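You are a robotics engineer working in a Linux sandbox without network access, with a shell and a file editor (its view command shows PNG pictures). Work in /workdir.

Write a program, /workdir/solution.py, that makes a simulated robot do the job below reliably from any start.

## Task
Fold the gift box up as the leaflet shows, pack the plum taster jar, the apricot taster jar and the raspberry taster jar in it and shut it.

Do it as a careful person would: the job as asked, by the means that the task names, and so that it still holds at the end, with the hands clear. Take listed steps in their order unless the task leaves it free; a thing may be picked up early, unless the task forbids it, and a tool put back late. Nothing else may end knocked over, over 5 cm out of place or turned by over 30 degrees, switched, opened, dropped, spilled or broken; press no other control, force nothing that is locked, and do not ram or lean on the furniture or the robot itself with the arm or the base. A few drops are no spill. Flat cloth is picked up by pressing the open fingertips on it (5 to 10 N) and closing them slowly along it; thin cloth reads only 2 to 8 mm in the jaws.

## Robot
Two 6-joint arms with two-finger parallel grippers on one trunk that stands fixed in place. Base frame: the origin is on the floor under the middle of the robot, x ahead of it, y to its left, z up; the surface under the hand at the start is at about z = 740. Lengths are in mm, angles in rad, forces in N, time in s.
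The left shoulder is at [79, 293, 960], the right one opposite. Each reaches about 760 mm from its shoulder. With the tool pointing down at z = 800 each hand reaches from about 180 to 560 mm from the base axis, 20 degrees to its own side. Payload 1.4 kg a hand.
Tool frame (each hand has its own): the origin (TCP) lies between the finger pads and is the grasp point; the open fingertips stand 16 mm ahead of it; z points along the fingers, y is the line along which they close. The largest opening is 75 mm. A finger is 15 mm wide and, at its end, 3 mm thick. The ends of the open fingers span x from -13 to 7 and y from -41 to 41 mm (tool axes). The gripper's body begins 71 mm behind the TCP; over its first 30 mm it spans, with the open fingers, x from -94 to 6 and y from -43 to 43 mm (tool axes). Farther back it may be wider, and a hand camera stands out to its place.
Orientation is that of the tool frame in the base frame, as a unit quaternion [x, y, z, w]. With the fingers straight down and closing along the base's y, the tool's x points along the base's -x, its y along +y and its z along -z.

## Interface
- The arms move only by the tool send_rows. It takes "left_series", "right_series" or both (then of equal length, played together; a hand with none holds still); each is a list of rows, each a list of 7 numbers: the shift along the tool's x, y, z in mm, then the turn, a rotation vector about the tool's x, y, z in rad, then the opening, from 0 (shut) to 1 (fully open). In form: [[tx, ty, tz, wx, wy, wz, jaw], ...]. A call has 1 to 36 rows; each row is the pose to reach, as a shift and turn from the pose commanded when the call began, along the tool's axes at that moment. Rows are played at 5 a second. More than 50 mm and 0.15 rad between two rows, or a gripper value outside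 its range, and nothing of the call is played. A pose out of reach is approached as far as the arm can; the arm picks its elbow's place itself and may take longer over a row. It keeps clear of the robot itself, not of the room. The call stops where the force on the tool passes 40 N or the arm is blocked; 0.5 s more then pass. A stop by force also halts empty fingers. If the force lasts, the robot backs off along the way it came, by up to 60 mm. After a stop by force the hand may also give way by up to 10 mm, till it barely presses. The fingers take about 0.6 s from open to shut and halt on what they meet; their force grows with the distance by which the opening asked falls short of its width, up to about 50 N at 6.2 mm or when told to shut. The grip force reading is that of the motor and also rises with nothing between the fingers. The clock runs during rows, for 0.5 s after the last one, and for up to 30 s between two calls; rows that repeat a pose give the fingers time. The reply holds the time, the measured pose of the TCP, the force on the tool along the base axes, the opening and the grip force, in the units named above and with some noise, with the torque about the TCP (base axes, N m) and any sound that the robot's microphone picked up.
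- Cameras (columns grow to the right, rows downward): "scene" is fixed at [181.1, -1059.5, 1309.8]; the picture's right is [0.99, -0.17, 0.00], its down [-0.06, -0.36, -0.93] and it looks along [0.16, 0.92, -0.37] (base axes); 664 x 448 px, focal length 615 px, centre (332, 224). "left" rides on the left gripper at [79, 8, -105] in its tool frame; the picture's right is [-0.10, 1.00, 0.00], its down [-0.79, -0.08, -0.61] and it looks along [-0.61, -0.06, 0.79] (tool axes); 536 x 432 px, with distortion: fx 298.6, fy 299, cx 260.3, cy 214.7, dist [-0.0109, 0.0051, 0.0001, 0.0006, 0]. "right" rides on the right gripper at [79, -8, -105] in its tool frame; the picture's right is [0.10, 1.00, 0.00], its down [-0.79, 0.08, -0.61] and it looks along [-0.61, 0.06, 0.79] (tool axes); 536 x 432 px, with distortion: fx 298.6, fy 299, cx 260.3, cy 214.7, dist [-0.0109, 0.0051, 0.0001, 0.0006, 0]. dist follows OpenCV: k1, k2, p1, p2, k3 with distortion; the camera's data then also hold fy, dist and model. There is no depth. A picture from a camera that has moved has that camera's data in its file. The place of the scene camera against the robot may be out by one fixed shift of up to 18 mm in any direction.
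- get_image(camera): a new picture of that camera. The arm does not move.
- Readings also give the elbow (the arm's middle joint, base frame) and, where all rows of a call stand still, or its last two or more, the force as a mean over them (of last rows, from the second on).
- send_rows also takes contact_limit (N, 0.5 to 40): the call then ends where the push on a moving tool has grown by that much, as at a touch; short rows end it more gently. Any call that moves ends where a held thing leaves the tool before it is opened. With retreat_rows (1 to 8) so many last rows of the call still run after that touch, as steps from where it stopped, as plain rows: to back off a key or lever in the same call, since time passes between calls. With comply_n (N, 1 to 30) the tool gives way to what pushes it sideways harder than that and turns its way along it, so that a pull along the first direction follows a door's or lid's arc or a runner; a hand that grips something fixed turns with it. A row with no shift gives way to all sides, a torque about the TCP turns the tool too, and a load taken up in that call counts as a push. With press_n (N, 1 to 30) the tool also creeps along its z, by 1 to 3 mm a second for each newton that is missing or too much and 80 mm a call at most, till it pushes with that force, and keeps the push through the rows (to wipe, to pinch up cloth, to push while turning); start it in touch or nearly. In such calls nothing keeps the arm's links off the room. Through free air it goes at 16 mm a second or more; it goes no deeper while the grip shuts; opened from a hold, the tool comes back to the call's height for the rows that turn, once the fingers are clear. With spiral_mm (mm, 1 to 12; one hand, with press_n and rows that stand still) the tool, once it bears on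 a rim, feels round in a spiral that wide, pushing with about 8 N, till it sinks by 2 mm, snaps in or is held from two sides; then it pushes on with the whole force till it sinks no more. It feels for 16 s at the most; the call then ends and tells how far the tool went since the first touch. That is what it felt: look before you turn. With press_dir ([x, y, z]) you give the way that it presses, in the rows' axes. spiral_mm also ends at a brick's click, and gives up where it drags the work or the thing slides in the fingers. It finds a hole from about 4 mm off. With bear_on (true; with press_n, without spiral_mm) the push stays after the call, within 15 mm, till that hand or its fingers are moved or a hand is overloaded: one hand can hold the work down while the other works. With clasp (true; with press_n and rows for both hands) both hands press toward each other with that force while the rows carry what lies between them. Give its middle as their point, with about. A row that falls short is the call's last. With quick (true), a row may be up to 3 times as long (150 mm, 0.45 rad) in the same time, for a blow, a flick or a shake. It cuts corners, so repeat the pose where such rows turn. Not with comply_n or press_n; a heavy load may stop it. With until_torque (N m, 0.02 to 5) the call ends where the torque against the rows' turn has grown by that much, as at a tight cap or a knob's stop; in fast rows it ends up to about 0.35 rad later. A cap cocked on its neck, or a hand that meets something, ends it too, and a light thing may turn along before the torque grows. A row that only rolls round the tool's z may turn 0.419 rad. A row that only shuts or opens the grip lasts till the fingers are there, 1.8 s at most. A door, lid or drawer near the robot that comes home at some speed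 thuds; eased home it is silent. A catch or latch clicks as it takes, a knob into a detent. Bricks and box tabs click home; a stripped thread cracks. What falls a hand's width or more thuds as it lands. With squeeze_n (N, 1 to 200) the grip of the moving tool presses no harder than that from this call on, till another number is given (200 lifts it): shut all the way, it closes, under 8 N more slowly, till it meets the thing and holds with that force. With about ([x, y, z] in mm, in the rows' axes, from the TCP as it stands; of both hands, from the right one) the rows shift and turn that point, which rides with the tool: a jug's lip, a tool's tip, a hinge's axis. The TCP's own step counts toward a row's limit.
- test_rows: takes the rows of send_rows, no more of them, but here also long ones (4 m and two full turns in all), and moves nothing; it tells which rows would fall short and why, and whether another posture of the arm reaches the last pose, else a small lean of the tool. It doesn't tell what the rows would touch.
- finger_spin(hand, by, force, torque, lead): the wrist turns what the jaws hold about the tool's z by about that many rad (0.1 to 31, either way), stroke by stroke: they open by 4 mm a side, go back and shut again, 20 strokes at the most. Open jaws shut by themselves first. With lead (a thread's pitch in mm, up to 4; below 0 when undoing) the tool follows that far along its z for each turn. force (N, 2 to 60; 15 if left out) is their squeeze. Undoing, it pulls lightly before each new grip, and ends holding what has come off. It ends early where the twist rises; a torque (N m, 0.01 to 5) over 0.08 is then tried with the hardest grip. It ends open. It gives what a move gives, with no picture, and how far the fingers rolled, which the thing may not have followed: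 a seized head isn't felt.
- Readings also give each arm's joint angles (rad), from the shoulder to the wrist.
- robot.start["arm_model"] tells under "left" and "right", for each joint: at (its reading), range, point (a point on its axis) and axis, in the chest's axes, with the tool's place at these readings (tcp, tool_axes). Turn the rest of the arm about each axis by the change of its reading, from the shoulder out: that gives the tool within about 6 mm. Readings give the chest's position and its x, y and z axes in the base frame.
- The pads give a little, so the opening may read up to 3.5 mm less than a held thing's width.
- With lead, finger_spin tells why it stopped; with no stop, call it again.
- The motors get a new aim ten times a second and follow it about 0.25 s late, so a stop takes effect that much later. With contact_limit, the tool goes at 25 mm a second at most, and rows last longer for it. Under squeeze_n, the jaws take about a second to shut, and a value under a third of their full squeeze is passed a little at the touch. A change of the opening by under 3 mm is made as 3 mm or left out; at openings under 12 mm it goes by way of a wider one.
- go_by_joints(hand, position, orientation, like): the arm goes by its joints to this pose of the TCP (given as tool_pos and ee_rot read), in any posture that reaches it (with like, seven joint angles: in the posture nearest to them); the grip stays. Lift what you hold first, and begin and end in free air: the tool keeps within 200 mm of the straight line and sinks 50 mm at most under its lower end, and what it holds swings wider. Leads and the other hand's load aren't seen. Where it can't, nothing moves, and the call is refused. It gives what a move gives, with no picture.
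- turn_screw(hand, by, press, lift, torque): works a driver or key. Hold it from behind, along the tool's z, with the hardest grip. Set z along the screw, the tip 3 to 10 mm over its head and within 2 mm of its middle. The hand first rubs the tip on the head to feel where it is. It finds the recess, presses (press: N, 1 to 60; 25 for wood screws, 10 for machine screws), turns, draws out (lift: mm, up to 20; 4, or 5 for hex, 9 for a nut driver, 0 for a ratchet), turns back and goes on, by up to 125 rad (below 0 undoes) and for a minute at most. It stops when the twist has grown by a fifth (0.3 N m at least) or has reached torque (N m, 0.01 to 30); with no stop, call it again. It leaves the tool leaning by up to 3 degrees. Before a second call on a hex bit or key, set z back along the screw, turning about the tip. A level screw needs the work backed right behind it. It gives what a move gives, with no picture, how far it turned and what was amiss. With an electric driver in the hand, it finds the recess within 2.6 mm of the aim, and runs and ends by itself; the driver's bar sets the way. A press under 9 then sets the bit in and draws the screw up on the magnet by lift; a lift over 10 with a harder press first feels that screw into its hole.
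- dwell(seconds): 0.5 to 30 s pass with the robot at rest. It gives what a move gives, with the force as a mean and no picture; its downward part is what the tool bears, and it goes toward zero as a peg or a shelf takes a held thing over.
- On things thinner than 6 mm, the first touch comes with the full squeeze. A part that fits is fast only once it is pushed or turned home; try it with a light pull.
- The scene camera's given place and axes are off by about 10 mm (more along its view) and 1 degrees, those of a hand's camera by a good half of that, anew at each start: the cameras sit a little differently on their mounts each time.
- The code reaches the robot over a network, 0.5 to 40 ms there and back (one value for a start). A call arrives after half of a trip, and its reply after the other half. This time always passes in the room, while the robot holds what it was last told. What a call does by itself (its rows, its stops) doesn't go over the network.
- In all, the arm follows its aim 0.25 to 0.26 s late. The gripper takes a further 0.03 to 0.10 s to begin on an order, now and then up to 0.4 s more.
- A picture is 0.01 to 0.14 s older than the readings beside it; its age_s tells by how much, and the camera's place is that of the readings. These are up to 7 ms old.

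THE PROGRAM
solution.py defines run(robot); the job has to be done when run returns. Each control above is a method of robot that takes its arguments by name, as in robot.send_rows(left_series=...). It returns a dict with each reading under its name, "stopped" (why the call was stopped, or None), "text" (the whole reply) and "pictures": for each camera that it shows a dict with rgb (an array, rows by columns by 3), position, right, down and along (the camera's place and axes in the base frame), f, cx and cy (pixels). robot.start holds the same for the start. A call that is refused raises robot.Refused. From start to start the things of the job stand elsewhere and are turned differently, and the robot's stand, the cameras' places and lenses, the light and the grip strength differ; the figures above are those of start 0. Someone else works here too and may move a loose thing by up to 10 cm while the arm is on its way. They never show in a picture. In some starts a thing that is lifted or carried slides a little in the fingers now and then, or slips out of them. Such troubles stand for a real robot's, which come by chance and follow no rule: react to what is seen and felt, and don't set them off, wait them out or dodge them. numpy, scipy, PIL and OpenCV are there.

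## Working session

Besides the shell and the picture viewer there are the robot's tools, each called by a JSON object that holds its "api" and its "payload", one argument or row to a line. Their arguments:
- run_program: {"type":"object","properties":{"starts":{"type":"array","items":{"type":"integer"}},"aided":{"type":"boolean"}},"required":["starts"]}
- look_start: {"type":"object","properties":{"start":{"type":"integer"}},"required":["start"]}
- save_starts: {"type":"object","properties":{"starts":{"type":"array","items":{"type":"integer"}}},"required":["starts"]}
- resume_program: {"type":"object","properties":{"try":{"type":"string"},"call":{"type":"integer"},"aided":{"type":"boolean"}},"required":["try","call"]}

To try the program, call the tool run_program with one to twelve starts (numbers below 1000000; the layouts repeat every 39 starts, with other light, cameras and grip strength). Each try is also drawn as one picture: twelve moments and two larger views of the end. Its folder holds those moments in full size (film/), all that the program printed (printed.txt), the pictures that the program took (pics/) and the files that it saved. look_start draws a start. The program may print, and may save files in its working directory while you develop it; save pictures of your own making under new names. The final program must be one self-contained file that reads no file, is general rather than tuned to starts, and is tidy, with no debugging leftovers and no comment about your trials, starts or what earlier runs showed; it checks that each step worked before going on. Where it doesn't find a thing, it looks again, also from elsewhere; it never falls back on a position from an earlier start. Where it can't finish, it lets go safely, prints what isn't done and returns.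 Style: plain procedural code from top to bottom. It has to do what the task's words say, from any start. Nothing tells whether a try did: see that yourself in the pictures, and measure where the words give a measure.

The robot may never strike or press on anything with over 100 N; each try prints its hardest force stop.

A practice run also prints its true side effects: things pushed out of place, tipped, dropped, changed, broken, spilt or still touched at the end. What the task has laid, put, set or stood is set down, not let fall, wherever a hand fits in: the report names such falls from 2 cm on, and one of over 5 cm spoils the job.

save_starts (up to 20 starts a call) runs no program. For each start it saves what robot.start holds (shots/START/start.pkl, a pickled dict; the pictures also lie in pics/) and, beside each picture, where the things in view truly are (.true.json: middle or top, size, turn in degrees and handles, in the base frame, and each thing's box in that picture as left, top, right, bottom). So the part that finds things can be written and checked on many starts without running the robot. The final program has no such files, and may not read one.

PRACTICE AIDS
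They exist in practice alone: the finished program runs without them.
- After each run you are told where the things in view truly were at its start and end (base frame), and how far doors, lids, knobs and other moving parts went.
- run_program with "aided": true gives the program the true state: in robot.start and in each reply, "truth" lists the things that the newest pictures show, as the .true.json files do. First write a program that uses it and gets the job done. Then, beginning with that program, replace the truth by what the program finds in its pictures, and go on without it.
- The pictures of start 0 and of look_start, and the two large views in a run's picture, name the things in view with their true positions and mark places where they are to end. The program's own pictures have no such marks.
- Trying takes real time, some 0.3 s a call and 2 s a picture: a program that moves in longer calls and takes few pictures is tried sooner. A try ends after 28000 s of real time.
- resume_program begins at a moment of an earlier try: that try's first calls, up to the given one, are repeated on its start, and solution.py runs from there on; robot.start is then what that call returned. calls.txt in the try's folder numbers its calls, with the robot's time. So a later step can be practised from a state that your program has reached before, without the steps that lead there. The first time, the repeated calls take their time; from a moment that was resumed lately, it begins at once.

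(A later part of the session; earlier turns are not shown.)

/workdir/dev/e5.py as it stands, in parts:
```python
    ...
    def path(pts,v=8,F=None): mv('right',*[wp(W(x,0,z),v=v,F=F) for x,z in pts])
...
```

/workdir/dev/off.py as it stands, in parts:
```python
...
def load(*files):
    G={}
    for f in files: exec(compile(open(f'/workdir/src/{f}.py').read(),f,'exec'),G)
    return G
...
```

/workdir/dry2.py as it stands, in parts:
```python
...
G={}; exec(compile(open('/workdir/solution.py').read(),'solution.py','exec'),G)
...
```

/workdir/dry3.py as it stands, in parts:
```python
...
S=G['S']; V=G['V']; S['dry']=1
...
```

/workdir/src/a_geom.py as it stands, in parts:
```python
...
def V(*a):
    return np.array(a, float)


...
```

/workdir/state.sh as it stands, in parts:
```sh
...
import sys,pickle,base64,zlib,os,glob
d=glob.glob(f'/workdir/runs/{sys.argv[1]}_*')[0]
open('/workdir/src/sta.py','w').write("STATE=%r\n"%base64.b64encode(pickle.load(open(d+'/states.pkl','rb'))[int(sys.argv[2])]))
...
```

```bash
cd /workdir; cat src/e_side.py src/f_lid.py src/dbg.py src/on.py src/cheat.py
```

```text
def carry_box(hand, goal):
    """Takes the box by its front wall and slides it to the goal."""
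    start, grip, turned = S['x'][BOX], V(-40 * SIDE[hand], -57, 28), wrap(goal[2] - S['x'][2])
    pitch = 18 if abs(turned) > 45 else 0
    R = rz(start[2] - 90 + 90 * SIDE[hand])
    go(hand, *over_lid(hand)[:2 if pitch else 0], to(on_box(*grip) + 70 * UP, R @ tool(0, pitch), 50, ZERO, TIP, v=45), to(on_box(*grip)), to())
    go(hand, to(gap=0, n=4), squeeze_n=20); st('gripped', hand)
    way = []
    for u in (1 - np.cos(np.linspace(.3, np.pi, 20))) / 2:
        x, y = start[:2] + (goal - start)[:2] * u ** 2
        way.append(to(placed((x, y, start[2] + turned * u), grip + UP), rz(turned * u) @ R @ tool(0, pitch * (1 - u))))
    go(hand, *way, to(n=2)); st('turned', hand)
    go(hand, to(gap=50, n=3), to(S['aim'][hand]['P'] + 70 * UP), to(spot(hand, -90, 120, 150), v=35), rest(hand), squeeze_n=200)
    S['x'][BOX] = goal


def turn_box():
    """Sets the box with its lid away from the robot, so that each hand has one of its sides."""
    goal, hand = V(max(412, S['near'] + 85), -15, -90), lid_hand()
    for _ in range(3):
        if off_by(goal) < 22:
            break
        carry_box(hand, goal)
        survey()
    return off_by(goal) < 45


def fold_ear(hand, wall):
    name, s, d = f'{hand} {wall} ear', SIDE[hand], 1 if wall == 'back' else -1

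    def sweep(a, force):
        tilt = max(0, a - 100) * .2 * d + 13 * (d > 0)
        return to(**face(name, -s * np.interp(a, (30, 90), (137, 133)), d * np.interp(a, (90, 170), (77, 68)), -6, a, force),
                  R=work_axes() @ tool(-90 * s, tilt, -s * np.interp(a, (40, 110), (53, 45))))

    P = face(name, -s * 137, d * 77, -22, fold(name))['P']
    go(hand, to(P + push(hand, 0, 60, 50), sweep(0, 0)['R'], 0, ZERO, TIP, v=45), to(P),
       *[sweep(a, 1.4) for a in range(-10, 171, 15)], to(n=2)); st('ear', hand)
    go(hand, *[sweep(a, 0) for a in (145, 125, 105, 85, 65)], to(spot(hand, 0, 190, 80), v=35))


def draw_walls_in(hand):
    """Sets the front and back walls upright: the fingers' edges press on both ears and draw them together."""
    R = work_axes() @ rz(-5 * SIDE[hand]) @ tool(90 * SIDE[hand], 0, -52 * SIDE[hand])
    go(hand, to(spot(hand, 0, 190, 110), leaning(hand, 10, 45)), to(spot(hand, 0, 150, 100), R, 70, t=V(-19, 0, -3), v=45))
    for wide in (72, 62):
        go(hand, to(spot(hand, 0, 99, 70), gap=wide, n=2), to(), to(spot(hand, 0, 99, 50), v=5), to(F=-7 * UP),
           to(spot(hand, 0, 99, 45), gap=30, n=7), to()); st('in', hand)
        go(hand, to(F=ZERO), to(spot(hand, 0, 99, 70)))
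    go(hand, to(spot(hand, 0, 170, 100), v=35), to(spot(hand, 0, 190, 110), leaning(hand, 10, 45), t=TIP), rest(hand))


def hold_box(hand, force=16):
    hold(hand, -8, 45, leaning(hand, 22, 12), force)


def leave_box(hand):
    return [to(F=ZERO), to(spot(hand, -14, 45, 90), v=30), to(spot(hand, -60, 130, 150), v=45), rest(hand)]


def raise_side(hand):
    go(hand, *wedge(hand, 0, 204)); st('under', hand)
    go(hand, *[to(**arc(hand, 0, 98.3, a, r, 110), v=30) for a, r in (
        (3, 97), (8, 96), (15, 95), (24, 94), (34, 93), (45, 92), (56, 92), (67, 92), (78, 92), (90, 92))]); st('97', hand)
    go(hand, to(F=ZERO), *[to(**arc(hand, 0, 98.3, a, r), v=40) for a, r in ((75, 96), (60, 102), (48, 110), (45, 150))],
       to(spot(hand, 0, 260, 140), t=TIP, v=35))


def roll_side(hand):
    """One finger rolls the wall top and the inner wall over the ears; the other ends behind the outer wall."""
    def finger(out, z, gap, lean, outward=0, up=0, **pace):
        return to(spot(hand, -2, out, z), leaning(hand, 22, lean), gap, push(hand, 0, outward, up), inner_tip(hand, gap), **pace)

    go(hand, to(spot(hand, 0, 250, 70), leaning(hand, 10, 55), 0, ZERO, TIP, v=45), finger(180, 25, 0, 62, v=30),
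       finger(162, 31, 0, 62), finger(152, 44, 0, 60, -1, 1), finger(137, 58, 10, 58, -1.2, .8),
       finger(120, 66, 20, 58, -1.4), finger(102, 68, 30, 58, -1.8, -.5), finger(97, 68, 32, 58, -6, -2, n=3),
       finger(91, 66, 32, 58, -6, -5, n=2), finger(87, 61, 32, 58, -4, -9, n=2))
    clicks = S['clicks']
    for attempt in range(4):
        go(hand, finger(83, 53, 32, 58, -3, -20, n=3), to(n=3)); st('ridge', hand)
        if S['clicks'] > clicks or attempt == 3:
            break
        go(hand, finger(82, 53, 34, 50, -2, -7), finger(76, 50, 36, 36, -1, -5), finger(70, 43, 38, 20, 0, -4), finger(69, 32, 38, 8, .5, -3),
           finger(74, 24, 30, 0, 1, -3), finger(82, 22, 20, 0, 0, -1)); st('c', hand)
        for gap in (8, 8.2, 7.8, 8.4, 8):
            go(hand, to(spot(hand, -2, 95, 36), gap=gap, F=ZERO, t=V(-8, 0, 4)), to(n=4)); st(f"pinch {S['reply'][hand + '_finger_force']}", hand)
            if S['reply'][hand + '_finger_force'] < 22:
                go(hand, to(F=-14 * UP), to(spot(hand, 4, 95, 33), F=-26 * UP, n=4), to(n=2)); st('slid', hand)
                go(hand, to(spot(hand, -2, 95, in_box(at(hand))[2] + 4), F=ZERO))
            open_jaws(hand, 15); st('open', hand)
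            if S['clicks'] > clicks:
                break
            go(hand, to(spot(hand, -2, 95, 36), v=8))
        go(hand, finger(84, 36, 17, 4, -1.5), finger(82, 48, 22, 28, -2), finger(82, 58, 32, 58, -2.5)); st('back', hand)
    go(hand, to(F=ZERO), to(spot(hand, -10, 115, 95)), to(spot(hand, -10, 190, 110), v=40))
    return S['clicks'] > clicks


def prise_side(hand):
    prise(hand, 0, 150, 213.2, 23, 42)
    survey({f'{hand} top': 1, f'{hand} inner': 14})


def fold_ears():
    for hand in HANDS:
        for _ in range(3):
            if edge_height(f'{hand} inner') < 7:
                prise_side(hand)
    for hand in HANDS:
        for _ in range(3):
            walls = [wall for wall in ('front', 'back') if fold(f'{hand} {wall} ear') < 70]
            if walls:
                hold_box(OTHER[hand]); st('hold', OTHER[hand])
                for wall in walls:
                    fold_ear(hand, wall)
                move({hand: [rest(hand)], OTHER[hand]: leave_box(OTHER[hand])})
                survey({f'{hand} {wall} ear': 83 for wall in walls})
    for _ in range(3):
        draw_walls_in('right')
        survey({'front': 86, 'back': 85})
        if min(fold('front'), fold('back')) > 83:
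            break
    return min(fold(name) for name in CREASES if 'ear' in name) > 55


def fold_side(hand):
    other, names = OTHER[hand], [f'{hand} outer', f'{hand} top', f'{hand} inner']
    for _ in range(7):
        if edge_height(names[2]) < 7 and fold(names[0]) < 28:
            prise_side(hand)
            continue
        hold_box(other); st('hold', other)
        rolling = fold(names[0]) >= 28
        clicked = roll_side(hand) if rolling else raise_side(hand)
        move({hand: [rest(hand)], other: leave_box(other)})
        survey(dict(zip(names, (90, 90, 88) if clicked else (70, 50, 20) if rolling else (40, 3, 8))))
        if clicked and fold(names[0]) > 80:
            return True
    return False


def fold_sides():
    return fold_side('right') and fold_side('left')


# ---------------------------------------------------------------- packing

def pack(hand, jar, ahead, left, pitch):
    """Sets a jar down in the box; tells whether it was held till it stood on the bottom."""
    jar = pick(hand, jar, pitch)
    if jar is None:
        return False
    out = left * SIDE[hand]
    R, z = leaning(hand, pitch, 0, 8 * np.sign(out)), GRIP_HEIGHT + 3
    if not go(hand, to(jar + (z + 45) * UP, F=UP), to(spot(hand, -25, 170, z + 48), R, v=40), to(spot(hand, -25, 135, z + 68), v=40),
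              to(spot(hand, -25, out, z + 68), v=40), to(spot(hand, ahead, out, z + 42)), *set_down(spot(hand, ahead, out, z))):
        back_off(hand)
        return False
    st('down', hand)
    go(hand, to(F=ZERO))
    open_jaws(hand, 51); st('open', hand)
    go(hand, to(spot(hand, ahead - 6, out, z + 25), v=12), to(spot(hand, -35, out, 105)), to(spot(hand, -40, 190, 130), v=45), rest(hand))
    return True


def pack_jars():
    places = [(17, 0, 42), (-22, 38, 30), (-22, -38, 30)]
    for _ in range(8):
        jars = jars_on_table(len(places)) if places else []
        go_to_rest()
        if not jars:
            break
        hand = hand_for(sum(np.sign(jar) for jar in jars) * 50 + V(0, np.sign(places[0][1]) * 40, 0))
        jar = min(jars, key=lambda jar: distance(hand, jar) + 1000 * (hand_for(jar) != hand))
        if pack(hand_for(jar), jar, *places[0]):
            places.pop(0)
        survey()
    return not places


# ---------------------------------------------------------------- the lid

def hold_jar(hand):
    R = leaning(hand, 22, 18, -90)
    go(hand, to(spot(hand, -70, 150, 150), R, 0, ZERO, TIP, v=45), to(spot(hand, -50, 45, 120), v=45),
       to(spot(hand, -25, 40, 62)), *touch_down(spot(hand, -21, 40, 40), 16))


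def leave_jar(hand):
    return [to(F=ZERO), to(spot(hand, -25, 40, 62)), to(spot(hand, -50, 45, 120), v=35), to(spot(hand, -70, 150, 150), v=45), rest(hand)]


def fold_wing(hand):
    name, s = f'{hand} wing', SIDE[hand]

    def sweep(a, force):
        return to(**face(name, -s * np.interp(a, (50, 110), (126, 121)), 151, np.interp(a, (-10, 20, 80, 130), (-6, 0, 0, -6)), a, force),
                  R=work_axes() @ tool(-s * np.interp(a, (40, 110), (68, 90)), np.interp(a, (40, 100, 170), (0, 13, 30)),
                                       -s * np.interp(a, (40, 110), (55, 45))))

    P = face(name, -s * 126, 151, -24, fold(name))['P']
    go(hand, to(P + push(hand, -60, 120, 20), sweep(0, 0)['R'], 0, ZERO, TIP, v=45), to(P + push(hand, 0, 60, 10), v=35), to(P),
       *[sweep(a, 2.8) for a in range(-10, 51, 10)]); st('50', hand)
    go(hand, *[sweep(a, 2.8) for a in range(60, 181, 15)], to(n=2)); st('wing', hand)
    go(hand, *[sweep(a, 0) for a in (145, 125, 105, 85, 65)], to(spot(hand, 0, 190, 110), v=35))


def on_tuck(hand, lid, tuck, r, z=1.5):
    angles = S['x'][FOLDS]
    angles[[CREASES.index('lid'), CREASES.index('tuck')]] = lid, tuck
    R, t = folded(angles)['tuck']
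    return on_box(*(R @ V(-30 * SIDE[hand], 213.7 + r, z) + t))


def crease_tuck(hand):
    def grip(tuck, r=27, lid=0, **more):
        return to(on_tuck(hand, lid, tuck, r), work_axes() @ ry(-tuck - lid) @ tool(-90 * SIDE[hand], 0, -20 * SIDE[hand]), **more)

    start = fold('tuck')
    go(hand, to(spot(hand, -20, 150, 250), grip(start)['R'], 40, ZERO, V(-5, 0, 3), v=45), grip(start, 85, v=35), grip(start), to())
    go(hand, to(gap=0, n=4), squeeze_n=30); st('pinch', hand)
    go(hand, to(F=-4 * UP), *[grip(a, lid=-3) for a in range(25, 86, 10)], to(n=2)); st('folded', hand)
    go(hand, *[grip(a) for a in (70, 55, 42)], to(F=ZERO))
    open_jaws(hand, 30)
    go(hand, grip(42, 85), to(spot(hand, -20, 150, 250), v=45), rest(hand))


def shut_lid(hand):
    """The front finger bends the tuck over, the jaws close on the fold of lid and tuck and lead it into the box."""
    s = SIDE[hand]

    def pitched(pitch):
        return work_axes() @ ry(-pitch) @ tool(-90 * s, 0, -35 * s)

    def bend(lid, tuck, ahead, down, gap=68, r=38, z=-1, **pace):
        return to(on_tuck(hand, lid, tuck, r, z), pitched(np.clip(lid + tuck / 2 - 90, -6 * (gap < 60) - 2, 0)), gap,
                  push(hand, ahead, 0, -down), TIP - V(0, s * gap / 2, 0), **pace)

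    def lead(angle, moment):
        sin, cos = sincos(angle)
        down = min(4.5, moment / radius / sin)
        return to(spot(hand, 54 - radius * sin, 30, 56.5 + radius * cos), pitched(max(-8, angle - 37)),
                  F=push(hand, (down * sin - moment / radius) / cos, 0, -down), t=TIP, v=5)

    def reached():
        p, R = hand_pose(hand)
        y, z = in_box(p + R @ TIP)[1:] - V(54, 56.5)
        return np.hypot(y, z), np.degrees(np.arctan2(-y, z))

    def tell(tag): st(f"{tag} {S['reply'][hand + '_finger_force']}", hand)

    start = fold('tuck')
    go(hand, to(spot(hand, -20, 150, 250), pitched(0), 68, ZERO, TIP, v=45))
    go(hand, bend(0, start, 0, 0, r=42, z=-30), bend(0, start, 0, 0, r=42), bend(6, start + 6, -.5, 1, r=42), bend(9, 62, 0, 2.5, r=41),
       bend(10, 80, 0, 4), bend(10, 95, .5, 4.5), bend(10, 112, 1.5, 4), to()); tell('110')
    go(hand, bend(10, 116, 1.5, 4, 52, n=2), bend(10, 124, 1, 4, 41, n=3), to()); tell('v')
    (radius, angle), moment = reached(), 200
    for _ in range(14):
        goal = min(angle + 12, angle / 2 + 44, 84)
        go(hand, lead(goal, moment), to())
        now, angle = reached(); tell(f'{goal:.0f} {angle:.0f} r{now:.0f} m{moment:.0f}')
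        if now * sincos(angle)[1] < 14:
            break
        moment = np.clip(moment + 8 * (goal - angle - 2), 60, 420)
    back = TIP + V(0, s * 30, 0)
    go(hand, to(t=TIP + V(0, s * S['aim'][hand]['gap'] / 2, 0)), to(spot(hand, -10, 30, 79), pitched(10), 60, -3 * UP, back, n=4)); tell('opened')
    go(hand, to(spot(hand, -15, 30, 57), v=5), to(F=-10 * UP), to(n=3)); st('shut', hand)
    go(hand, to(F=ZERO), to(spot(hand, -30, 40, 130)), rest(hand))


def fold_wings():
    for hand in HANDS[::-1]:
        for _ in range(3):
            if fold(f'{hand} wing') < 80:
                hold_jar(OTHER[hand]); st('hold', OTHER[hand])
                fold_wing(hand)
                move({hand: [rest(hand)], OTHER[hand]: leave_jar(OTHER[hand])})
                survey({f'{hand} wing': 89, 'lid': 0, 'tuck': 15})
    return min(fold('left wing'), fold('right wing')) > 72


def shut_box():
    for _ in range(3):
        if fold('tuck') < 28:
            crease_tuck('right')
            survey({'lid': 0, 'tuck': 40})
    shut_lid('right')
    survey({'lid': 90, 'tuck': 88})
    return fold('lid') > 82 and fold('tuck') > 75


# ---------------------------------------------------------------- the job

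STEPS = [(find_everything, 'finding the blank'), (clear_the_room, 'finding the three jars and setting them aside'),
         (place_blank, 'placing the blank'), (raise_long_walls, 'raising the front and back walls'), (turn_box, 'turning the box'),
         (fold_ears, 'folding the ears in'), (fold_sides, 'rolling the side walls over'), (pack_jars, 'packing the jars'),
         (fold_wings, "folding the lid's wings"), (shut_box, 'shutting the lid')]


def job(robot):
    wake(robot)
    for i, (step, _) in enumerate(STEPS):
        st(f'=== {step.__name__}')
        if not step():
            print('Not done:', ', '.join(name for _, name in STEPS[i:]))
            return
    print('The box is folded, packed and shut.')


# ---- dev only
import pickle, json, base64, zlib, time, traceback
np.set_printoptions(precision=1,suppress=True,linewidth=200)
T={}; LOG=[]; LIVE=[]; N=[0]; STATES={}; QUIET=[1]; CHEAT=[0]; STAGE=[0]
TN={'front':'front wall','back':'back wall','lid':'lid','tuck':'tuck flap'}
for _s in ('left ','right '): TN.update({_s+'front ear':_s+'front ear',_s+'back ear':_s+'back ear',_s+'wing':_s+'lid wing',_s+'outer':_s+'outer wall',_s+'top':_s+'wall top',_s+'inner':_s+'inner wall'})
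class Spy:
    def __init__(s,r): s.r=r; s.start=r.start; s.Refused=r.Refused; s.note(r.start)
    def note(s,r):
        if r.get('truth'):
            LIVE[:]=[t['name'] for t in r['truth']]
            for t in r['truth']: T[t['name']]=t; SEEN.add(t['name'])
        return r
    def __getattr__(s,k):
        def f(**a):
            N[0]+=1; return s.note(getattr(s.r,k)(**a))
        return f
SEEN=set()
def mark():
    if 'dry' not in S and 'aim' in S: STATES[N[0]]=zlib.compress(pickle.dumps(({k:v for k,v in S.items() if k not in('robot','reply')},T,N[0],STAGE[0])))
def tang(n): return T.get('gift box '+TN[n],{}).get('now',0)
def tpose(): b=T['gift box']; return V(*b['centre'][:2],b['yaw'])
def tjars(): return {k[0]:V(*t['centre'][:2],TABLE) for k,t in T.items() if 'jar' in k and 'foot_top_z' in t}
def short(n): return ''.join(w[0] for w in n.split()) if ' ' in n else n
SHOWN={}
def st(tag='',h=None):
    if 'dry' in S:
        if tag[:3] in ('===','goa','dra') and not h: print(tag)
        return
    if tag[:3]=='===': STAGE[0]=[f.__name__ for f,_ in STEPS].index(tag[4:]); mark(); tag+=f" t={S['reply']['time']:.0f} real={time.time()-T0:.0f}"
    s=f"#{N[0]} {tag}"
    if h:
        d=S['aim'][h]
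        s+=f" {h[0]} tip{np.round(in_box(at(h))).astype(int)} err{np.round((at(h)-d['P'])@box_axes()).astype(int)} op{opening(h):.0f}"
    if 'gift box' in T:
        now={'box':f"{tpose()}",'tilt':f"{T['gift box']['tilt']}"}
        now.update({short(n):f"{tang(n):.0f}" for n in CREASES})
        now.update({k[0]+'jar':f"{np.array(t['centre']).astype(int)}"+(f"t{t['tilt']}" if t['tilt'] else '') for k,t in T.items() if 'jar' in k and 'foot_top_z' in t})
            o=SHOWN.get(k,'0')
            if v!=o and not (k not in('box','tilt') and 'jar' not in k and abs(float(v)-float(o))<2): s+=f" {k}={v}"; SHOWN[k]=v
    if S['reply'].get('stopped'): s+=' STOP '+S['reply']['stopped'][11:70]
    for k in S['reply']:
        if 'out of reach' in k: s+=' SHORT '+k[:5]+str(S['reply'][k])[:80]
        if 'sound' in k or 'heard' in k: s+=f" SOUND {S['reply'][k]}"
    print(re.sub(r'\[ ','[',re.sub(r'\.? +',' ',s)).replace('.]',']'))
def overlay(view,x=None):
    x=S['x'] if x is None else x
    im=np.clip(view['rgb'][...,::-1]*1.4,0,255).astype(np.uint8); cam=camera_on_box(view,x)
    for n,(R,t) in folded(x[FOLDS]).items():
        P=(RIMS[n][0]+1.5*UP)@R.T+t
        for u in project(cam,P[(P-cam['C'])@cam['R'][:,2]>20]): cv2.circle(im,tuple(np.round(u*4).astype(int).tolist()),3,(0,0,255),-1,cv2.LINE_AA,2)
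    return im
def slim(v): return {k:v[k] for k in ('camera','rgb','lens','q') if k in v}
def entry(kind,views,**k):
    return dict(k,kind=kind,n=N[0],views=[slim(v) for v in views],S=pickle.loads(pickle.dumps({k:v for k,v in S.items() if k in('x','cov','near','far')})),truth={n:dict(t) for n,t in T.items()},live=set(SEEN))
_pf=pictures_from
def pictures_from(w):
    SEEN.clear(); return _pf(w)
_fb=find_box
def find_box(views,expected):
    e=entry('box',views,expected=dict(expected)); hits=_fb(views,expected); e['after']=S['x'].copy(); LOG.append(e)
    if 'gift box' not in T: st(f"seen {hits} {S['x'][:3]} "+' '.join(f"{short(n)}~{fold(n):.0f}" for n in expected)); return hits
    d=S['x'][:3]-tpose(); d[2]=wrap(d[2])
    bad={n:fold(n)-tang(n) for n in CREASES if 'gift box '+TN[n] in SEEN and abs(fold(n)-tang(n))>=3}
    gross=norm(d[:2])>6 or abs(d[2])>2.5 or any(abs(v)>8 and n in expected for n,v in bad.items())
    st(f"seen {hits} de{d} "+' '.join(f"{short(n)}{v:+.0f}" for n,v in bad.items())+(' GROSS' if gross else '')+' |')
    if gross and CHEAT[0] and len(LOG)>2:
        loosen(BOX,V(2,2,.7),tpose())
        for n in bad: loosen(FOLD[n],2,tang(n))
    return hits
_fj=find_jars
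def find_jars(views):
    J=_fj(views); LOG.append(entry('jars',views[-3:])); tj=tjars()
    st('jars '+' '.join(f"{j[:2]}"+(f"e{min(norm(j-t) for t in tj.values()):.0f}" if tj else '') for j in J)); return J
_fn=find_jar_near
def find_jar_near(view,place):
    LOG.append(entry('near',[view],place=place)); return _fn(view,place)
_move=move
def move(plans,**k):
    mark(); ok=_move(plans,**k)
    if not ok: st('   !',list(plans)[0])
    return ok
_snap=snap
def snap(c): mark(); return _snap(c)
def save():
    pickle.dump(LOG,open('log.pkl','wb')); mark(); pickle.dump(STATES,open('states.pkl','wb'))
T0=time.time()
def run(robot):
    try: job(Spy(robot))
    finally:
        if 'dry' not in S:
            st(f'end real={time.time()-T0:.0f}'); save()
            if QUIET[0]: print(' '*3200)
def wake4(robot):
    s,t,N[0],STAGE[0]=pickle.loads(zlib.decompress(base64.b64decode(STATE)))
    S.update(s,robot=robot,reply=robot.start); T.update(t)
def go_on(first):
    for step,_ in STEPS[first:]:
        st(f'=== {step.__name__}')
        if not step(): print('Not done',step.__name__); return
    print('The box is folded, packed and shut.')
def job(robot):
    wake4(robot); go_on(STAGE[0])
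CHEAT[0]=1
```

```bash
cd /workdir; nproc; free -g | head -2; ls runs | tail -8; ls runs/058_start2; cat > pr.sh <<'E'
#!/bin/bash
# pr.sh RUN_startN [a,b] [grep regex]
d=$(ls -d /workdir/runs/$1 /workdir/runs/$1_* 2>/dev/null | head -1)
grep -hE "${3:-.}" $d/printed.txt | grep -v '^ *$' | cut -c1-${W:-200} | sed -n "${2:-1,300}p"
E
sed -i "s#d=glob.glob(f'/workdir/runs/{sys.argv\[1\]}_\*')\[0\]#d=(glob.glob(f'/workdir/runs/{sys.argv[1]}')+glob.glob(f'/workdir/runs/{sys.argv[1]}_*'))[0]#" state.sh; cat state.sh; ./pr.sh 058_start2 1,60
```

```text
2
               total        used        free      shared  buff/cache   available
Mem:               3           0           3           0           0           3
052_start10
053_start10
054_start10
055_start10
056_start10
057_start10
058_start2
058_start22
calls.txt
film
film.png
log.pkl
pics
printed.txt
solution.py
states.pkl
#!/bin/bash
# dev only: inline the state of run $1 after call $2
python3 - "$1" "$2" <<'P'
import sys,pickle,base64,zlib,os,glob
d=(glob.glob(f'/workdir/runs/{sys.argv[1]}')+glob.glob(f'/workdir/runs/{sys.argv[1]}_*'))[0]
open('/workdir/src/sta.py','w').write("STATE=%r\n"%base64.b64encode(pickle.load(open(d+'/states.pkl','rb'))[int(sys.argv[2])]))
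P
#0 === find_everything t=0 real=0 box=[417 -24 -61] pjar=[490 249 758] ajar=[570 197 758] rjar=[475 -300 758]
#10 seen 732 de[1.2 -4 0.2] |
#10 === clear_the_room t=8 real=20
#14 jars [495 245]e6 [475 -310]e10 [570 200]e3
#17 jar [475 -305 740] [475 -310 740]
#19 picked r tip[267 -86 34] err[-2 -1 -1] op42 rjar=[475 -299 758]
#21 parked r tip[372 -146 34] err[2 -4 1] op42 rjar=[475 -420 759]
#27 jars [495 245]e6 [470 -420]e5 [570 200]e3 rjar=[475 -420 758]
#30 jar [493 246 740] [495 245 740]
#32 picked l tip[-204 196 33] err[-2 -3 -2] op42 pjar=[490 248 759]
#34 parked l tip[-356 285 33] err[-2 0 0] op42 pjar=[494 424 758]
#40 jars [465 -420]e10 [570 200]e3
#44 jars [570 200]e3 [470 -425]e7 [500 420]e7
#47 jar [575 195 740] [570 200 740]
#49 picked l tip[-115 247 35] err[3 1 0] op42 ajar=[570 197 759]
#51 parked l tip[-406 194 34] err[-1 0 1] op42 ajar=[385 420 759]
#57 jars [470 -420]e5 [385 420]e0 ajar=[385 420 758]
#61 jars [470 -420]e5 [385 420]e0 [500 420]e7
#62 === place_blank t=71 real=157
#62 goal [390 -55 0]
#62 drag [390 -55 360] [-60 130 70 -80]
#64 dragged l tip[-130 -12 3] err[3 14 3] op0 box=[388 -38 -20]
#69 seen 618 de[1.9 -4.7 0.2] |
#70 drag [390 -55 360] [0 235 70 -80]
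#72 dragged l tip[-59 215 3] err[16 5 3] op0 box=[382 -45 -9]
#77 seen 552 de[1.3 -4.4 0.2] |
#78 drag [390 -55 360] [60 235 70 -80]
#80 dragged l tip[45 237 3] err[14 0 3] op0 box=[382 -46 -7]
#85 seen 538 de[0.8 -4.1 -0.7] | box=[382 -46 -6]
#86 drag [390 -55 360] [60 235 70 -80]
#88 dragged l tip[52 235 3] err[12 -1 3] op0 box=[381 -47 -6]
#93 seen 530 de[0.8 -4 -0.4] | box=[382 -47 -5]
#94 drag [390 -55 360] [60 235 70 -80]
#96 dragged l tip[58 235 3] err[12 -1 3] op0
#101 seen 532 de[0.8 -4.2 -0.1] |
#102 drag [390 -55 360] [60 235 70 -80]
#104 dragged l tip[57 236 3] err[11 0 3] op0
#109 seen 529 de[1.4 -4.3 0.1] |
#110 drag [390 -55 360] [60 235 70 -80]
#112 dragged l tip[58 234 3] err[12 -2 3] op0
#117 seen 530 de[1.3 -4.5 0.3] |
#118 drag [390 -55 360] [60 235 70 -80]
#120 dragged l tip[59 234 3] err[11 -2 3] op0
#125 seen 529 de[1.2 -4.7 -0.6] | box=[382 -47 -4]
#126 === raise_long_walls t=188 real=396
#148 seen 534 de[0.9 -4.6 -0.6] |
#153 shut r tip[16 -53 -2] err[-6 -7 -2] op61 box=[381 -52 -4]
#154 rolled r tip[18 -48 -1] err[-4 -2 -1] op57 front=38
#160 seen 540 de[1.5 -5 -0.6] | box=[381 -51 -4] front=13
#165 shut l tip[-15 211 0] err[-5 5 0] op58 box=[382 -48 -4]
#166 rolled l tip[-13 206 1] err[-3 0 1] op54 tuck=42
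#172 seen 509 de[0.7 -4.7 -0.6] | tuck=15
#174 hold r tip[19 -35 -3] err[-1 0 -3] op0
#175 under l tip[-9 260 3] err[1 5 1] op40
#176 108 l tip[-11 -3 177] err[-1 -1 -1] op40 back=99 lid=10 tuck=21
#182 seen 474 de[1 -4.5 -0.5] | back=43 lid=1 tuck=17
#184 hold r tip[20 -35 -2] err[0 0 -2] op0
#185 140 l tip[-11 21 34] err[-1 5 -1] op0 back=138 lbe=-6 rbe=-6
#186 alone l tip[-11 21 33] err[-1 4 -2] op0 back=140 lbe=-8 rbe=-8
#187 pressed l tip[-16 17 21] err[-6 6 -4] op0 back=150 lbe=-28 rbe=-28
```

```bash
cd /workdir; cat dry3.py; cat dev/off.py; ls /tmp/shots.pkl; python3 - <<'E'
import json,glob
for s in (11,22,25,5,29,19):
    f=glob.glob(f'shots/{s}/pics/*scene.true.json')[0]
    t=json.load(open(f))
    t=t if isinstance(t,list) else t.get('things',t)
    for x in t:
        if 'gift box ' in x['name']: continue
        print(s,{k:v for k,v in x.items() if k in('name','centre','top','size','yaw')})
E
```

```text
"""dry run of the whole job with perfect perception. args: START [-c] [-B x y]"""
import sys,re
src=open('/workdir/dry2.py').read()
src=src.replace("if len(sys.argv)>4:","if 0:")
head,tail=src.split("G['S']['dry']=1")
exec(head)
S=G['S']; V=G['V']; S['dry']=1
import pickle
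s_=[x for x in pickle.load(open('/tmp/shots.pkl','rb')) if x[0]==s][0]
JARS=[V(*p,740) for p in s_[3].values()]
def find_everything():
    S.update({k:s_[1][k] for k in('near','far','room','free')}); S['free']=S['free']|(G['ROOM'][...,0]>S['near']); b=T['gift box']; S['x'][:3]=*b['centre'][:2],b['yaw']
    for h in G['HANDS']: G['swing'](h,G['rest'](h)['P'],G['DOWN'])
    for n in range(3): G['pictures_of_table'](n); G['pictures_from']({h:G['viewpoint'](h,n) for h in G['HANDS']})
    return True
def find_box(v,e):
    for n,a in e.items(): S['x'][G['FOLD'][n]]=a
    if '-B' in sys.argv and abs(S['x'][2]+90)<1 and G['fold']('back')>70:
        i=sys.argv.index('-B'); S['x'][:2]=float(sys.argv[i+1]),float(sys.argv[i+2]); G['off_by']=lambda g:0
    return 999
G['STEPS'][0]=(find_everything,'')
_sd=G['set_down']; cur=[None]
def set_down(P):
    JARS.pop(cur[0])
    if abs(P[1])>300: JARS.append(V(*P[:2],740)); print('  park',P[:2],end='')
    return _sd(P)
def near(v,p): cur[0]=int(np.argmin([np.linalg.norm(p-j) for j in JARS])); return p
def roll(h,_r=G['roll_side']): _r(h); return True
G.update(find_box=find_box,snap=lambda c:None,fit_box=lambda *a:999,calibrate_by=lambda v:999,find_jars=lambda v:list(JARS),find_jar_near=near,set_down=set_down,roll_side=roll)
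_op=G['opening']; G['opening']=lambda h:max(_op(h),42) if any(f.name=='pick' for f in traceback.extract_stack()) else _op(h)
if '-s' in sys.argv: del G['STEPS'][3:]
os.chdir('/tmp'); r=Rb(); G['run'](r); print('time',round(r.t),'calls',G['N'][0])
"""offline helpers: load src + shots"""
import numpy as np,pickle,json,cv2,sys,time,glob
def load(*files):
    G={}
    for f in files: exec(compile(open(f'/workdir/src/{f}.py').read(),f,'exec'),G)
    return G
def shot(s):
    st=pickle.load(open(f'/workdir/shots/{s}/start.pkl','rb')); T={}
    for c in ['scene','left','right']:
        for t in json.load(open(f'/workdir/shots/{s}/pics/000_{c}.true.json'))['things']: T[t['name']]=t
    return st,T
class Still:
    def __init__(s,st): s.start=st
np.set_printoptions(precision=1,suppress=True,linewidth=200)
/tmp/shots.pkl
11 {'name': 'gift box', 'centre': [385.0, 103.0, 741.0], 'size': [196.0, 108.0, 3.0], 'yaw': 63.0}
11 {'name': 'plum taster jar', 'centre': [352.0, 360.0, 758.0], 'size': [43.0, 43.0, 37.0], 'yaw': 180.0}
11 {'name': 'apricot taster jar', 'centre': [446.0, 369.0, 758.0], 'size': [43.0, 43.0, 37.0], 'yaw': 5.0}
11 {'name': 'raspberry taster jar', 'centre': [352.0, -202.0, 758.0], 'size': [43.0, 43.0, 37.0], 'yaw': -145.0}
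22 {'name': 'gift box', 'centre': [264.0, 17.0, 741.0], 'size': [196.0, 108.0, 3.0], 'yaw': -121.0}
22 {'name': 'plum taster jar', 'centre': [379.0, 276.0, 758.0], 'size': [43.0, 43.0, 37.0], 'yaw': -174.0}
22 {'name': 'apricot taster jar', 'centre': [502.0, 172.0, 758.0], 'size': [43.0, 43.0, 37.0], 'yaw': 149.0}
22 {'name': 'raspberry taster jar', 'centre': [386.0, -404.0, 758.0], 'size': [43.0, 43.0, 37.0], 'yaw': 178.0}
25 {'name': 'gift box', 'centre': [298.0, 156.0, 741.0], 'size': [196.0, 108.0, 3.0], 'yaw': 150.0}
25 {'name': 'plum taster jar', 'centre': [318.0, 306.0, 758.0], 'size': [43.0, 43.0, 37.0], 'yaw': 161.0}
25 {'name': 'apricot taster jar', 'centre': [486.0, 361.0, 758.0], 'size': [43.0, 43.0, 37.0], 'yaw': 150.0}
25 {'name': 'raspberry taster jar', 'centre': [453.0, -220.0, 758.0], 'size': [43.0, 43.0, 37.0], 'yaw': -23.0}
5 {'name': 'gift box', 'centre': [291.0, 11.0, 741.0], 'size': [196.0, 108.0, 3.0], 'yaw': -26.0}
5 {'name': 'plum taster jar', 'centre': [253.0, 357.0, 758.0], 'size': [43.0, 43.0, 37.0], 'yaw': -90.0}
5 {'name': 'apricot taster jar', 'centre': [428.0, 345.0, 758.0], 'size': [43.0, 43.0, 37.0], 'yaw': -45.0}
5 {'name': 'raspberry taster jar', 'centre': [393.0, -235.0, 758.0], 'size': [43.0, 43.0, 37.0], 'yaw': 84.0}
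29 {'name': 'gift box', 'centre': [366.0, -143.0, 741.0], 'size': [196.0, 108.0, 3.0], 'yaw': -14.0}
29 {'name': 'plum taster jar', 'centre': [290.0, 290.0, 758.0], 'size': [43.0, 43.0, 37.0], 'yaw': 126.0}
29 {'name': 'apricot taster jar', 'centre': [431.0, 185.0, 758.0], 'size': [43.0, 43.0, 37.0], 'yaw': -68.0}
29 {'name': 'raspberry taster jar', 'centre': [385.0, -362.0, 758.0], 'size': [43.0, 43.0, 37.0], 'yaw': -81.0}
19 {'name': 'gift box', 'centre': [471.0, 159.0, 741.0], 'size': [196.0, 108.0, 3.0], 'yaw': -104.0}
19 {'name': 'plum taster jar', 'centre': [439.0, 356.0, 758.0], 'size': [43.0, 43.0, 37.0], 'yaw': 5.0}
19 {'name': 'apricot taster jar', 'centre': [630.0, 378.0, 758.0], 'size': [43.0, 43.0, 37.0], 'yaw': -137.0}
19 {'name': 'raspberry taster jar', 'centre': [529.0, -187.0, 758.0], 'size': [43.0, 43.0, 37.0], 'yaw': 27.0}
```

View /workdir/runs/058_start22/film.png

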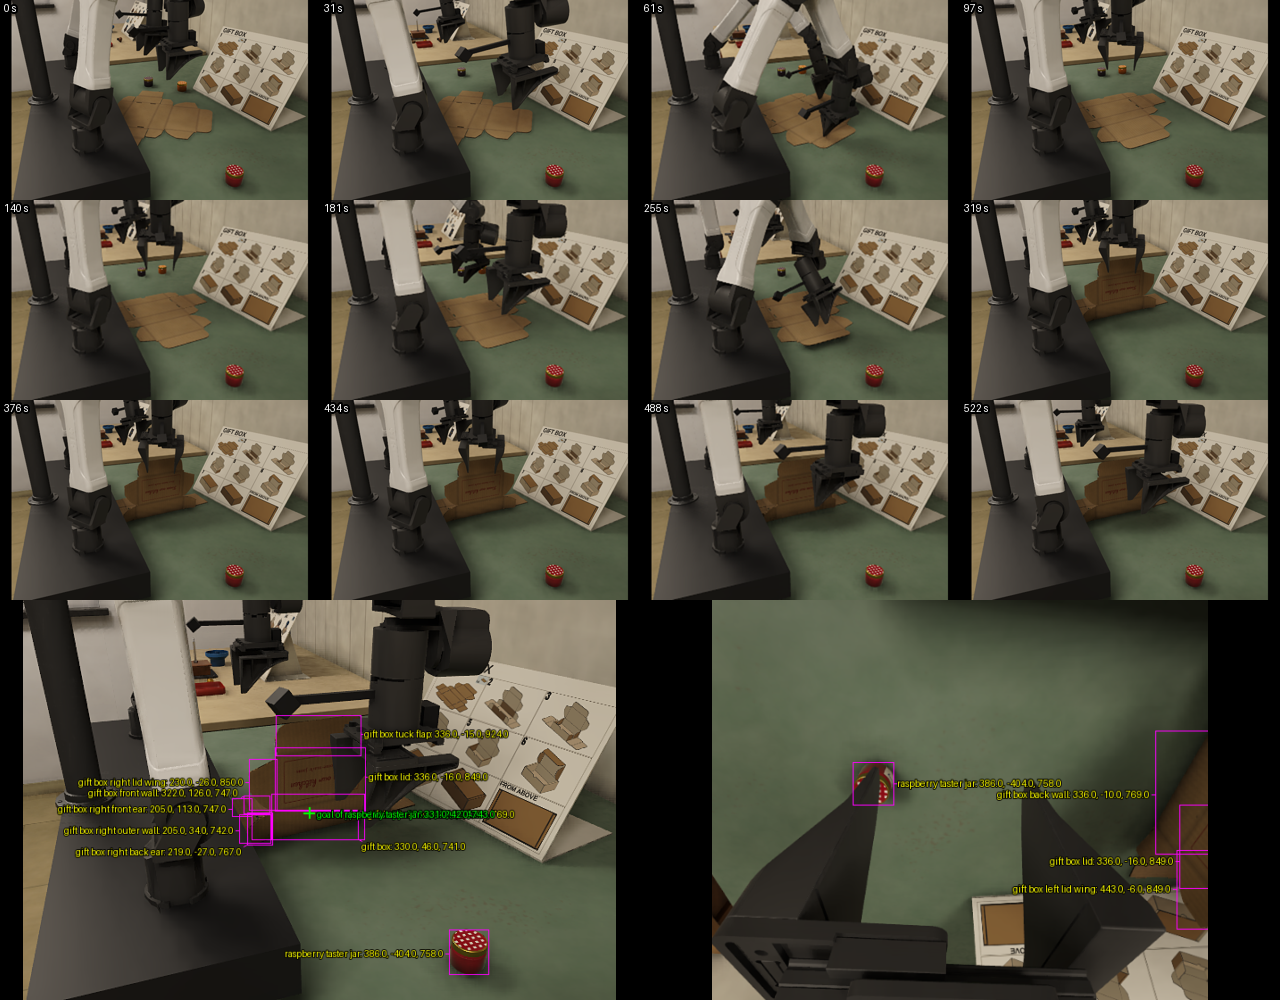

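```bash
cd /workdir; cat dry2.py; cat dev/geo.py | head -60; ./pr.sh 058_start22 1,400 'SHORT' | head -8
```

```text
"""dry run of solution.py: checks reach and self collision of every row. args: START [x y yaw]"""
import sys,pickle,json,numpy as np,traceback,os
G={}; exec(compile(open('/workdir/solution.py').read(),'solution.py','exec'),G)
H={}
for f in ['base','arm','geo']: exec(open(f'/workdir/dev/{f}.py').read(),H)
from scipy.spatial.transform import Rotation as Rot
s=int(sys.argv[1]); st=pickle.load(open(f'/workdir/shots/{s}/start.pkl','rb')); T={}
for c in ['scene','left','right']:
    for t in json.load(open(f'/workdir/shots/{s}/pics/000_{c}.true.json'))['things']: T[t['name']]=t
if len(sys.argv)>4: T['gift box'].update(centre=[float(sys.argv[2]),float(sys.argv[3]),741],yaw=float(sys.argv[4]))
st['truth']=list(T.values())
class Rb:
    Refused=Exception
    def __init__(s):
        s.start=st; s.t=0; s.usedes=False; s.c={h:[np.array(st[h+'_tool_pos'],float),Rot.from_quat(st[h+'_ee_rot']).as_matrix(),1] for h in ('left','right')}
    def rep(s):
        r=dict(st); r['stopped']=None; r['time']=s.t; r['text']='click' if s.t%40<8 else ''
        for h,(p,R,j) in s.c.items():
            d=G['S'].get('aim',{}).get(h)
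            if d and s.usedes: p,R=d['P']-d['R']@d['t'],d['R']
            r[h+'_tool_pos']=p; r[h+'_ee_rot']=Rot.from_matrix(R).as_quat(); r[h+'_opening']=75*j
        return r
    def check(s,w):
        for h,(p,R,j) in s.c.items():
            m=H['margin'](h,p,R); 
            if m<w.get(h+' lim',9):
                w[h+' lim']=m
                if m>-1: q=H['ik'](h,p,R); w['_'+h]=np.round(q,2)
            if m==-1: return
            w[h+' body']=min(w.get(h+' body',999),H['bodygap'](h,p,R,j))
        g,k=H['armgap'](s.c['left'],s.c['right'])
        if g<w.get('gap',999): w['gap']=g; w['_pair']=tuple(map(int,k))
    def tell(s,w):
        bad={k:round(float(v),2) for k,v in w.items() if k[0]!='_' and v<(.1 if 'lim' in k else 15)}
        if bad: print('   !!',[(f.name,f.lineno) for f in traceback.extract_stack() if f.filename=='solution.py' and f.name not in('run','move','go')][:3],bad,w.get('_pair') if 'gap' in bad else '',*[w.get('_'+h,'').__repr__() for h in s.c if h+' lim' in bad])
    def send_rows(s,left_series=None,right_series=None,**k):
        c0={h:list(v) for h,v in s.c.items()}; w={}; n=len(left_series or right_series); s.t+=n/5+.5
        for i in range(n):
            for h,a in (('left',left_series),('right',right_series)):
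                if a: p,R,_=c0[h]; s.c[h]=[p+R@a[i][:3],R@Rot.from_rotvec(a[i][3:6]).as_matrix(),a[i][6]]
            s.check(w)
        s.tell(w); s.usedes=True; return s.rep()
    def go_by_joints(s,hand,position,orientation,**k):
        s.c[hand][:2]=[np.array(position),Rot.from_quat(orientation).as_matrix()]; w={}; s.check(w); s.tell(w); s.usedes=False; s.t+=2; return s.rep()
    def get_image(s,camera): return s.rep()
    def dwell(s,seconds): s.t+=seconds; return s.rep()
exec(open('/workdir/dev/clr.py').read())
_cm=G['commands']
def commands(hand,wps):
    seen={}; HAND[0]=hand
    for i,s_ in enumerate(G['steps'](G['S']['aim'][hand],[dict(w,v=min(w['v'],6)) for w in wps])):
        for n,v in clear(s_['P'],s_['R'],s_['gap'],s_['t'],lim=3).items():
            if n!='table' or v[1][:3]!='tip': seen.setdefault(n,set()).add(v[1])
    if seen and '-c' in sys.argv: print('  touch',[(f.name,f.lineno) for f in traceback.extract_stack() if f.filename=='solution.py' and f.name not in('run','move','go','<dictcomp>')][:2],hand[0],' '.join(sh(n)+':'+','.join(sorted(p)) for n,p in seen.items()))
    return _cm(hand,wps)
G['commands']=commands
G['S']['dry']=1; G['st']=lambda *a,**k:None
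os.chdir('/tmp'); r=Rb(); G['run'](r); np.set_printoptions(precision=2); print('time',round(r.t))
_fi,_js,_X=pickle.load(open('/workdir/dev/spheres.pkl','rb'))
def balls(h,p,R,j):
    q=ik(h,p,R); _,_,pts,_=chain(h,q)
    R3=_rz(q[0])@_ry(q[1]+q[2]-np.pi/2); R4=R3@_ry(q[3]-np.pi/2); R5=R4@_rx(q[4])
    o=np.array([pts[3],pts[4],pts[4],p])[_fi]; A=np.array([R3,R4,R5,R])[_fi]
    c=_X[:,:3].copy(); c[:,1]+=37.5*j*_js; c[:,1]*=np.where(_js==0,SIDE[h],1)
    return o+np.einsum('sij,sj->si',A,c)
def armgap(l,r):
    a,b=balls('left',*l),balls('right',*r)
    d=np.linalg.norm(a[:,None]-b[None],axis=-1)-_X[:,3][:,None]-_X[:,3][None]
    return d.min(),np.unravel_index(d.argmin(),d.shape)
def bodygap(h,p,R,j):
    c=balls(h,p,R,j); dx=c[:,0]-157; dz=np.maximum(c[:,2]-872,779-c[:,2])
    return (np.where((dx>0)|(dz>0),np.hypot(np.maximum(dx,0),np.maximum(dz,0)),np.maximum(dx,dz))-_X[:,3]).min()
#195 ! l tip[27 -131 39] err[0 0 0] op40 SHORT left row 9 (row 9: the arm would meet the robot's body; short by 9.0 mm and 0.0 rad)
#195 under l tip[27 -131 39] err[0 0 0] op40 SHORT left row 9 (row 9: the arm would meet the robot's body; short by 9.0 mm and 0.0 rad)
#196 ! l tip[27 -122 46] err[0 0 0] op40 SHORT left row 1 (row 1: the arm would meet the robot's body; short by 15.0 mm and 0.035 ra
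#196 140 l tip[27 -122 46] err[0 0 0] op40 SHORT left row 1 (row 1: the arm would meet the robot's body; short by 15.0 mm and 0.035 ra
#198 ! l tip[52 -37 7] err[0 0 0] op20 SHORT left row 7 (row 7: the arm would meet the robot's body; short by 4.0 mm and 0.017 rad
#198 pressed l tip[52 -37 7] err[0 0 0] op20 SHORT left row 7 (row 7: the arm would meet the robot's body; short by 4.0 mm and 0.017 rad
#207 ! l tip[26 -130 37] err[0 0 0] op40 SHORT left row 9 (row 9: the arm would meet the robot's body; short by 9.0 mm and 0.0 rad)
#207 under l tip[26 -130 37] err[0 0 0] op40 SHORT left row 9 (row 9: the arm would meet the robot's body; short by 9.0 mm and 0.0 rad)
```

```bash
cd /workdir; python3 - <<'E'
s=open('dry3.py').read()
s=s.replace("if '-s' in sys.argv:","""if '-A' in sys.argv:
    i=sys.argv.index('-A')
    def pa(): S['x'][:3]=float(sys.argv[i+1]),float(sys.argv[i+2]),float(sys.argv[i+3]); return True
    G['STEPS'][1:3]=[(pa,'')]; G['pa']=pa; del G['STEPS'][4:]
if '-s' in sys.argv:""")
open('dry3.py','w').write(s)
E
for x in 330 345 360; do echo == $x; python3 dry3.py 22 -A $x 46 180 2>&1 | cut -c1-170 | tail -12; done
```

```text
== 330
   !! [('job', 1403), ('raise_long_walls', 1092), ('fold_back_wall', 1043)] {'right body': 5.18} 
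   !! [('job', 1403), ('raise_long_walls', 1092), ('fold_back_wall', 1043)] {'right body': 10.83} 
   !! [('job', 1403), ('raise_long_walls', 1095), ('fold_front_wall', 1065)] {'left body': 1.47, 'gap': 12.29} (17, 12)
   !! [('job', 1403), ('raise_long_walls', 1095), ('fold_front_wall', 1066)] {'left body': 1.47, 'gap': -7.01} (2, 4)
   !! [('job', 1403), ('raise_long_walls', 1095), ('fold_front_wall', 1067)] {'left body': -0.16} 
   !! [('job', 1403), ('raise_long_walls', 1095), ('fold_front_wall', 1067)] {'left body': 4.8} 
=== turn_box
   !! [('job', 1403), ('turn_box', 1122), ('carry_box', 1105)] {'right body': -10.29} 
   !! [('job', 1403), ('turn_box', 1122), ('carry_box', 1106)] {'right body': -10.29} 
   !! [('job', 1403), ('turn_box', 1122), ('carry_box', 1111)] {'right body': -9.39} 
The box is folded, packed and shut.
time 203 calls 66
== 345
   !! [('job', 1403), ('raise_long_walls', 1086), ('prise', 990)] {'right body': 2.25} 
   !! [('job', 1403), ('raise_long_walls', 1086), ('prise', 991)] {'right body': 4.85} 
   !! [('job', 1403), ('raise_long_walls', 1086), ('prise', 993)] {'right body': 11.11} 
   !! [('job', 1403), ('raise_long_walls', 1095), ('fold_front_wall', 1065)] {'gap': 12.58} (17, 12)
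   !! [('job', 1403), ('raise_long_walls', 1095), ('fold_front_wall', 1066)] {'gap': 7.68} (2, 4)
   !! [('job', 1403), ('raise_long_walls', 1095), ('fold_front_wall', 1067)] {'left body': 13.7} 
=== turn_box
   !! [('job', 1403), ('turn_box', 1122), ('carry_box', 1105)] {'right body': 4.67} 
   !! [('job', 1403), ('turn_box', 1122), ('carry_box', 1106)] {'right body': 4.67} 
   !! [('job', 1403), ('turn_box', 1122), ('carry_box', 1111)] {'right body': 5.73} 
The box is folded, packed and shut.
time 203 calls 66
== 360
=== find_everything
=== pa
=== raise_long_walls
   !! [('job', 1403), ('raise_long_walls', 1077), ('calibrate', 756)] {'gap': 13.7} (4, 9)
   !! [('job', 1403), ('raise_long_walls', 1095), ('fold_front_wall', 1065)] {'gap': 13.24} (17, 12)
   !! [('job', 1403), ('raise_long_walls', 1095), ('fold_front_wall', 1066)] {'gap': 12.85} (20, 12)
=== turn_box
The box is folded, packed and shut.
time 203 calls 66
```

```bash
cd /workdir; python3 - <<'E'
import sys; sys.path.insert(0,'dev')
from off import *
G=load('a_geom','b_move','c_see','d_prep'); S=G['S']; V=G['V']
for s,m,*r in pickle.load(open('/tmp/shots.pkl','rb')):
    S.update({k:m[k] for k in('near','far','room','free')})
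    if S['far']<640: print(s,S['near'],S['far'],[[int(G['room_round'](V(x,-55*k,90-90*k))) for x in (340,350,360,370,380,390)] for k in (1,-1)])
E
./pr.sh 058_start22 1,400 'goal|drag|seen' | head -30
```

```text
3 185.0 590.0 [[118, 112, 106, 100, 94, 91], [154, 145, 135, 125, 115, 105]]
5 140.0 605.0 [[94, 85, 75, 65, 56, 46], [65, 56, 46, 36, 26, 17]]
10 145.0 630.0 [[126, 116, 106, 96, 86, 76], [98, 89, 79, 69, 59, 50]]
11 145.0 580.0 [[25, 15, 5, 0, 0, 0], [43, 35, 28, 20, 10, 5]]
14 285.0 635.0 [[174, 169, 164, 162, 157, 150], [202, 194, 186, 178, 171, 164]]
16 185.0 630.0 [[86, 76, 66, 56, 46, 36], [114, 104, 94, 84, 74, 64]]
17 190.0 630.0 [[88, 78, 68, 58, 48, 39], [106, 96, 86, 76, 67, 57]]
19 330.0 610.0 [[181, 175, 169, 163, 157, 151], [196, 189, 183, 175, 167, 159]]
22 210.0 575.0 [[42, 32, 24, 15, 5, 0], [20, 10, 0, 0, 0, 0]]
25 210.0 595.0 [[66, 56, 46, 36, 26, 17], [55, 45, 35, 25, 15, 7]]
27 145.0 580.0 [[85, 75, 65, 55, 45, 35], [75, 65, 55, 45, 35, 25]]
29 140.0 600.0 [[45, 35, 25, 15, 7, 0], [69, 59, 50, 40, 30, 20]]
#10 seen 624 de[4.1 -0.8 -0.4] |
#49 goal [345 55 180]
#49 drag [345 55 180] [-150 0 0 235]
#51 dragged l tip[-150 132 3] err[1 -42 3] op0 box=[304 32 -159]
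#56 seen 613 de[3.5 -0.7 0.3] | box=[321 35 -165]
#57 drag [345 55 180] [-115 -80 -60 235]
#59 dragged l tip[-127 -78 1] err[30 -17 1] op0 box=[320 42 -170]
#64 seen 591 de[3.1 -0.1 -0.4] | box=[323 43 -171]
#65 drag [345 55 180] [-115 -80 -60 235]
#67 dragged l tip[-117 -84 1] err[29 -13 1] op0 box=[323 44 -172]
#72 seen 585 de[2.8 -0.2 -0.2] | box=[325 44 -172]
#73 drag [345 55 180] [-115 -80 -60 235]
#75 dragged l tip[-117 -81 2] err[27 -9 2] op0 box=[325 45 -172]
#80 seen 590 de[3.7 -1.2 0 ] | box=[326 46 -173]
#81 drag [345 55 180] [-115 -80 -60 235]
#83 dragged l tip[-117 -84 2] err[24 -10 2] op0 box=[327 46 -173]
#88 seen 593 de[3.6 -1 -0.4] |
#89 drag [345 55 180] [-115 -80 -60 235]
#91 dragged l tip[-116 -84 2] err[23 -9 2] op0
#96 seen 602 de[3.2 -0.5 0.2] | box=[328 46 -174]
#97 drag [345 55 180] [-115 -80 -60 235]
#99 dragged l tip[-117 -82 2] err[21 -7 2] op0
#104 seen 599 de[3.3 -0.9 -0.3] | box=[329 47 -174]
#105 drag [345 55 180] [-115 -80 -60 235]
#107 dragged l tip[-117 -83 2] err[19 -7 2] op0
#112 seen 601 de[2.9 -0.6 0.4] | box=[330 47 -175]
#135 seen 600 de[2.6 -0.5 0.3] |
#147 seen 592 de[2.8 -0.6 -0.5] | box=[330 51 -174] front=13
#159 seen 594 de[2.2 -0.7 -0.3] |
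#171 seen 574 de[2.3 -0.7 -0.4] | tuck=14
```

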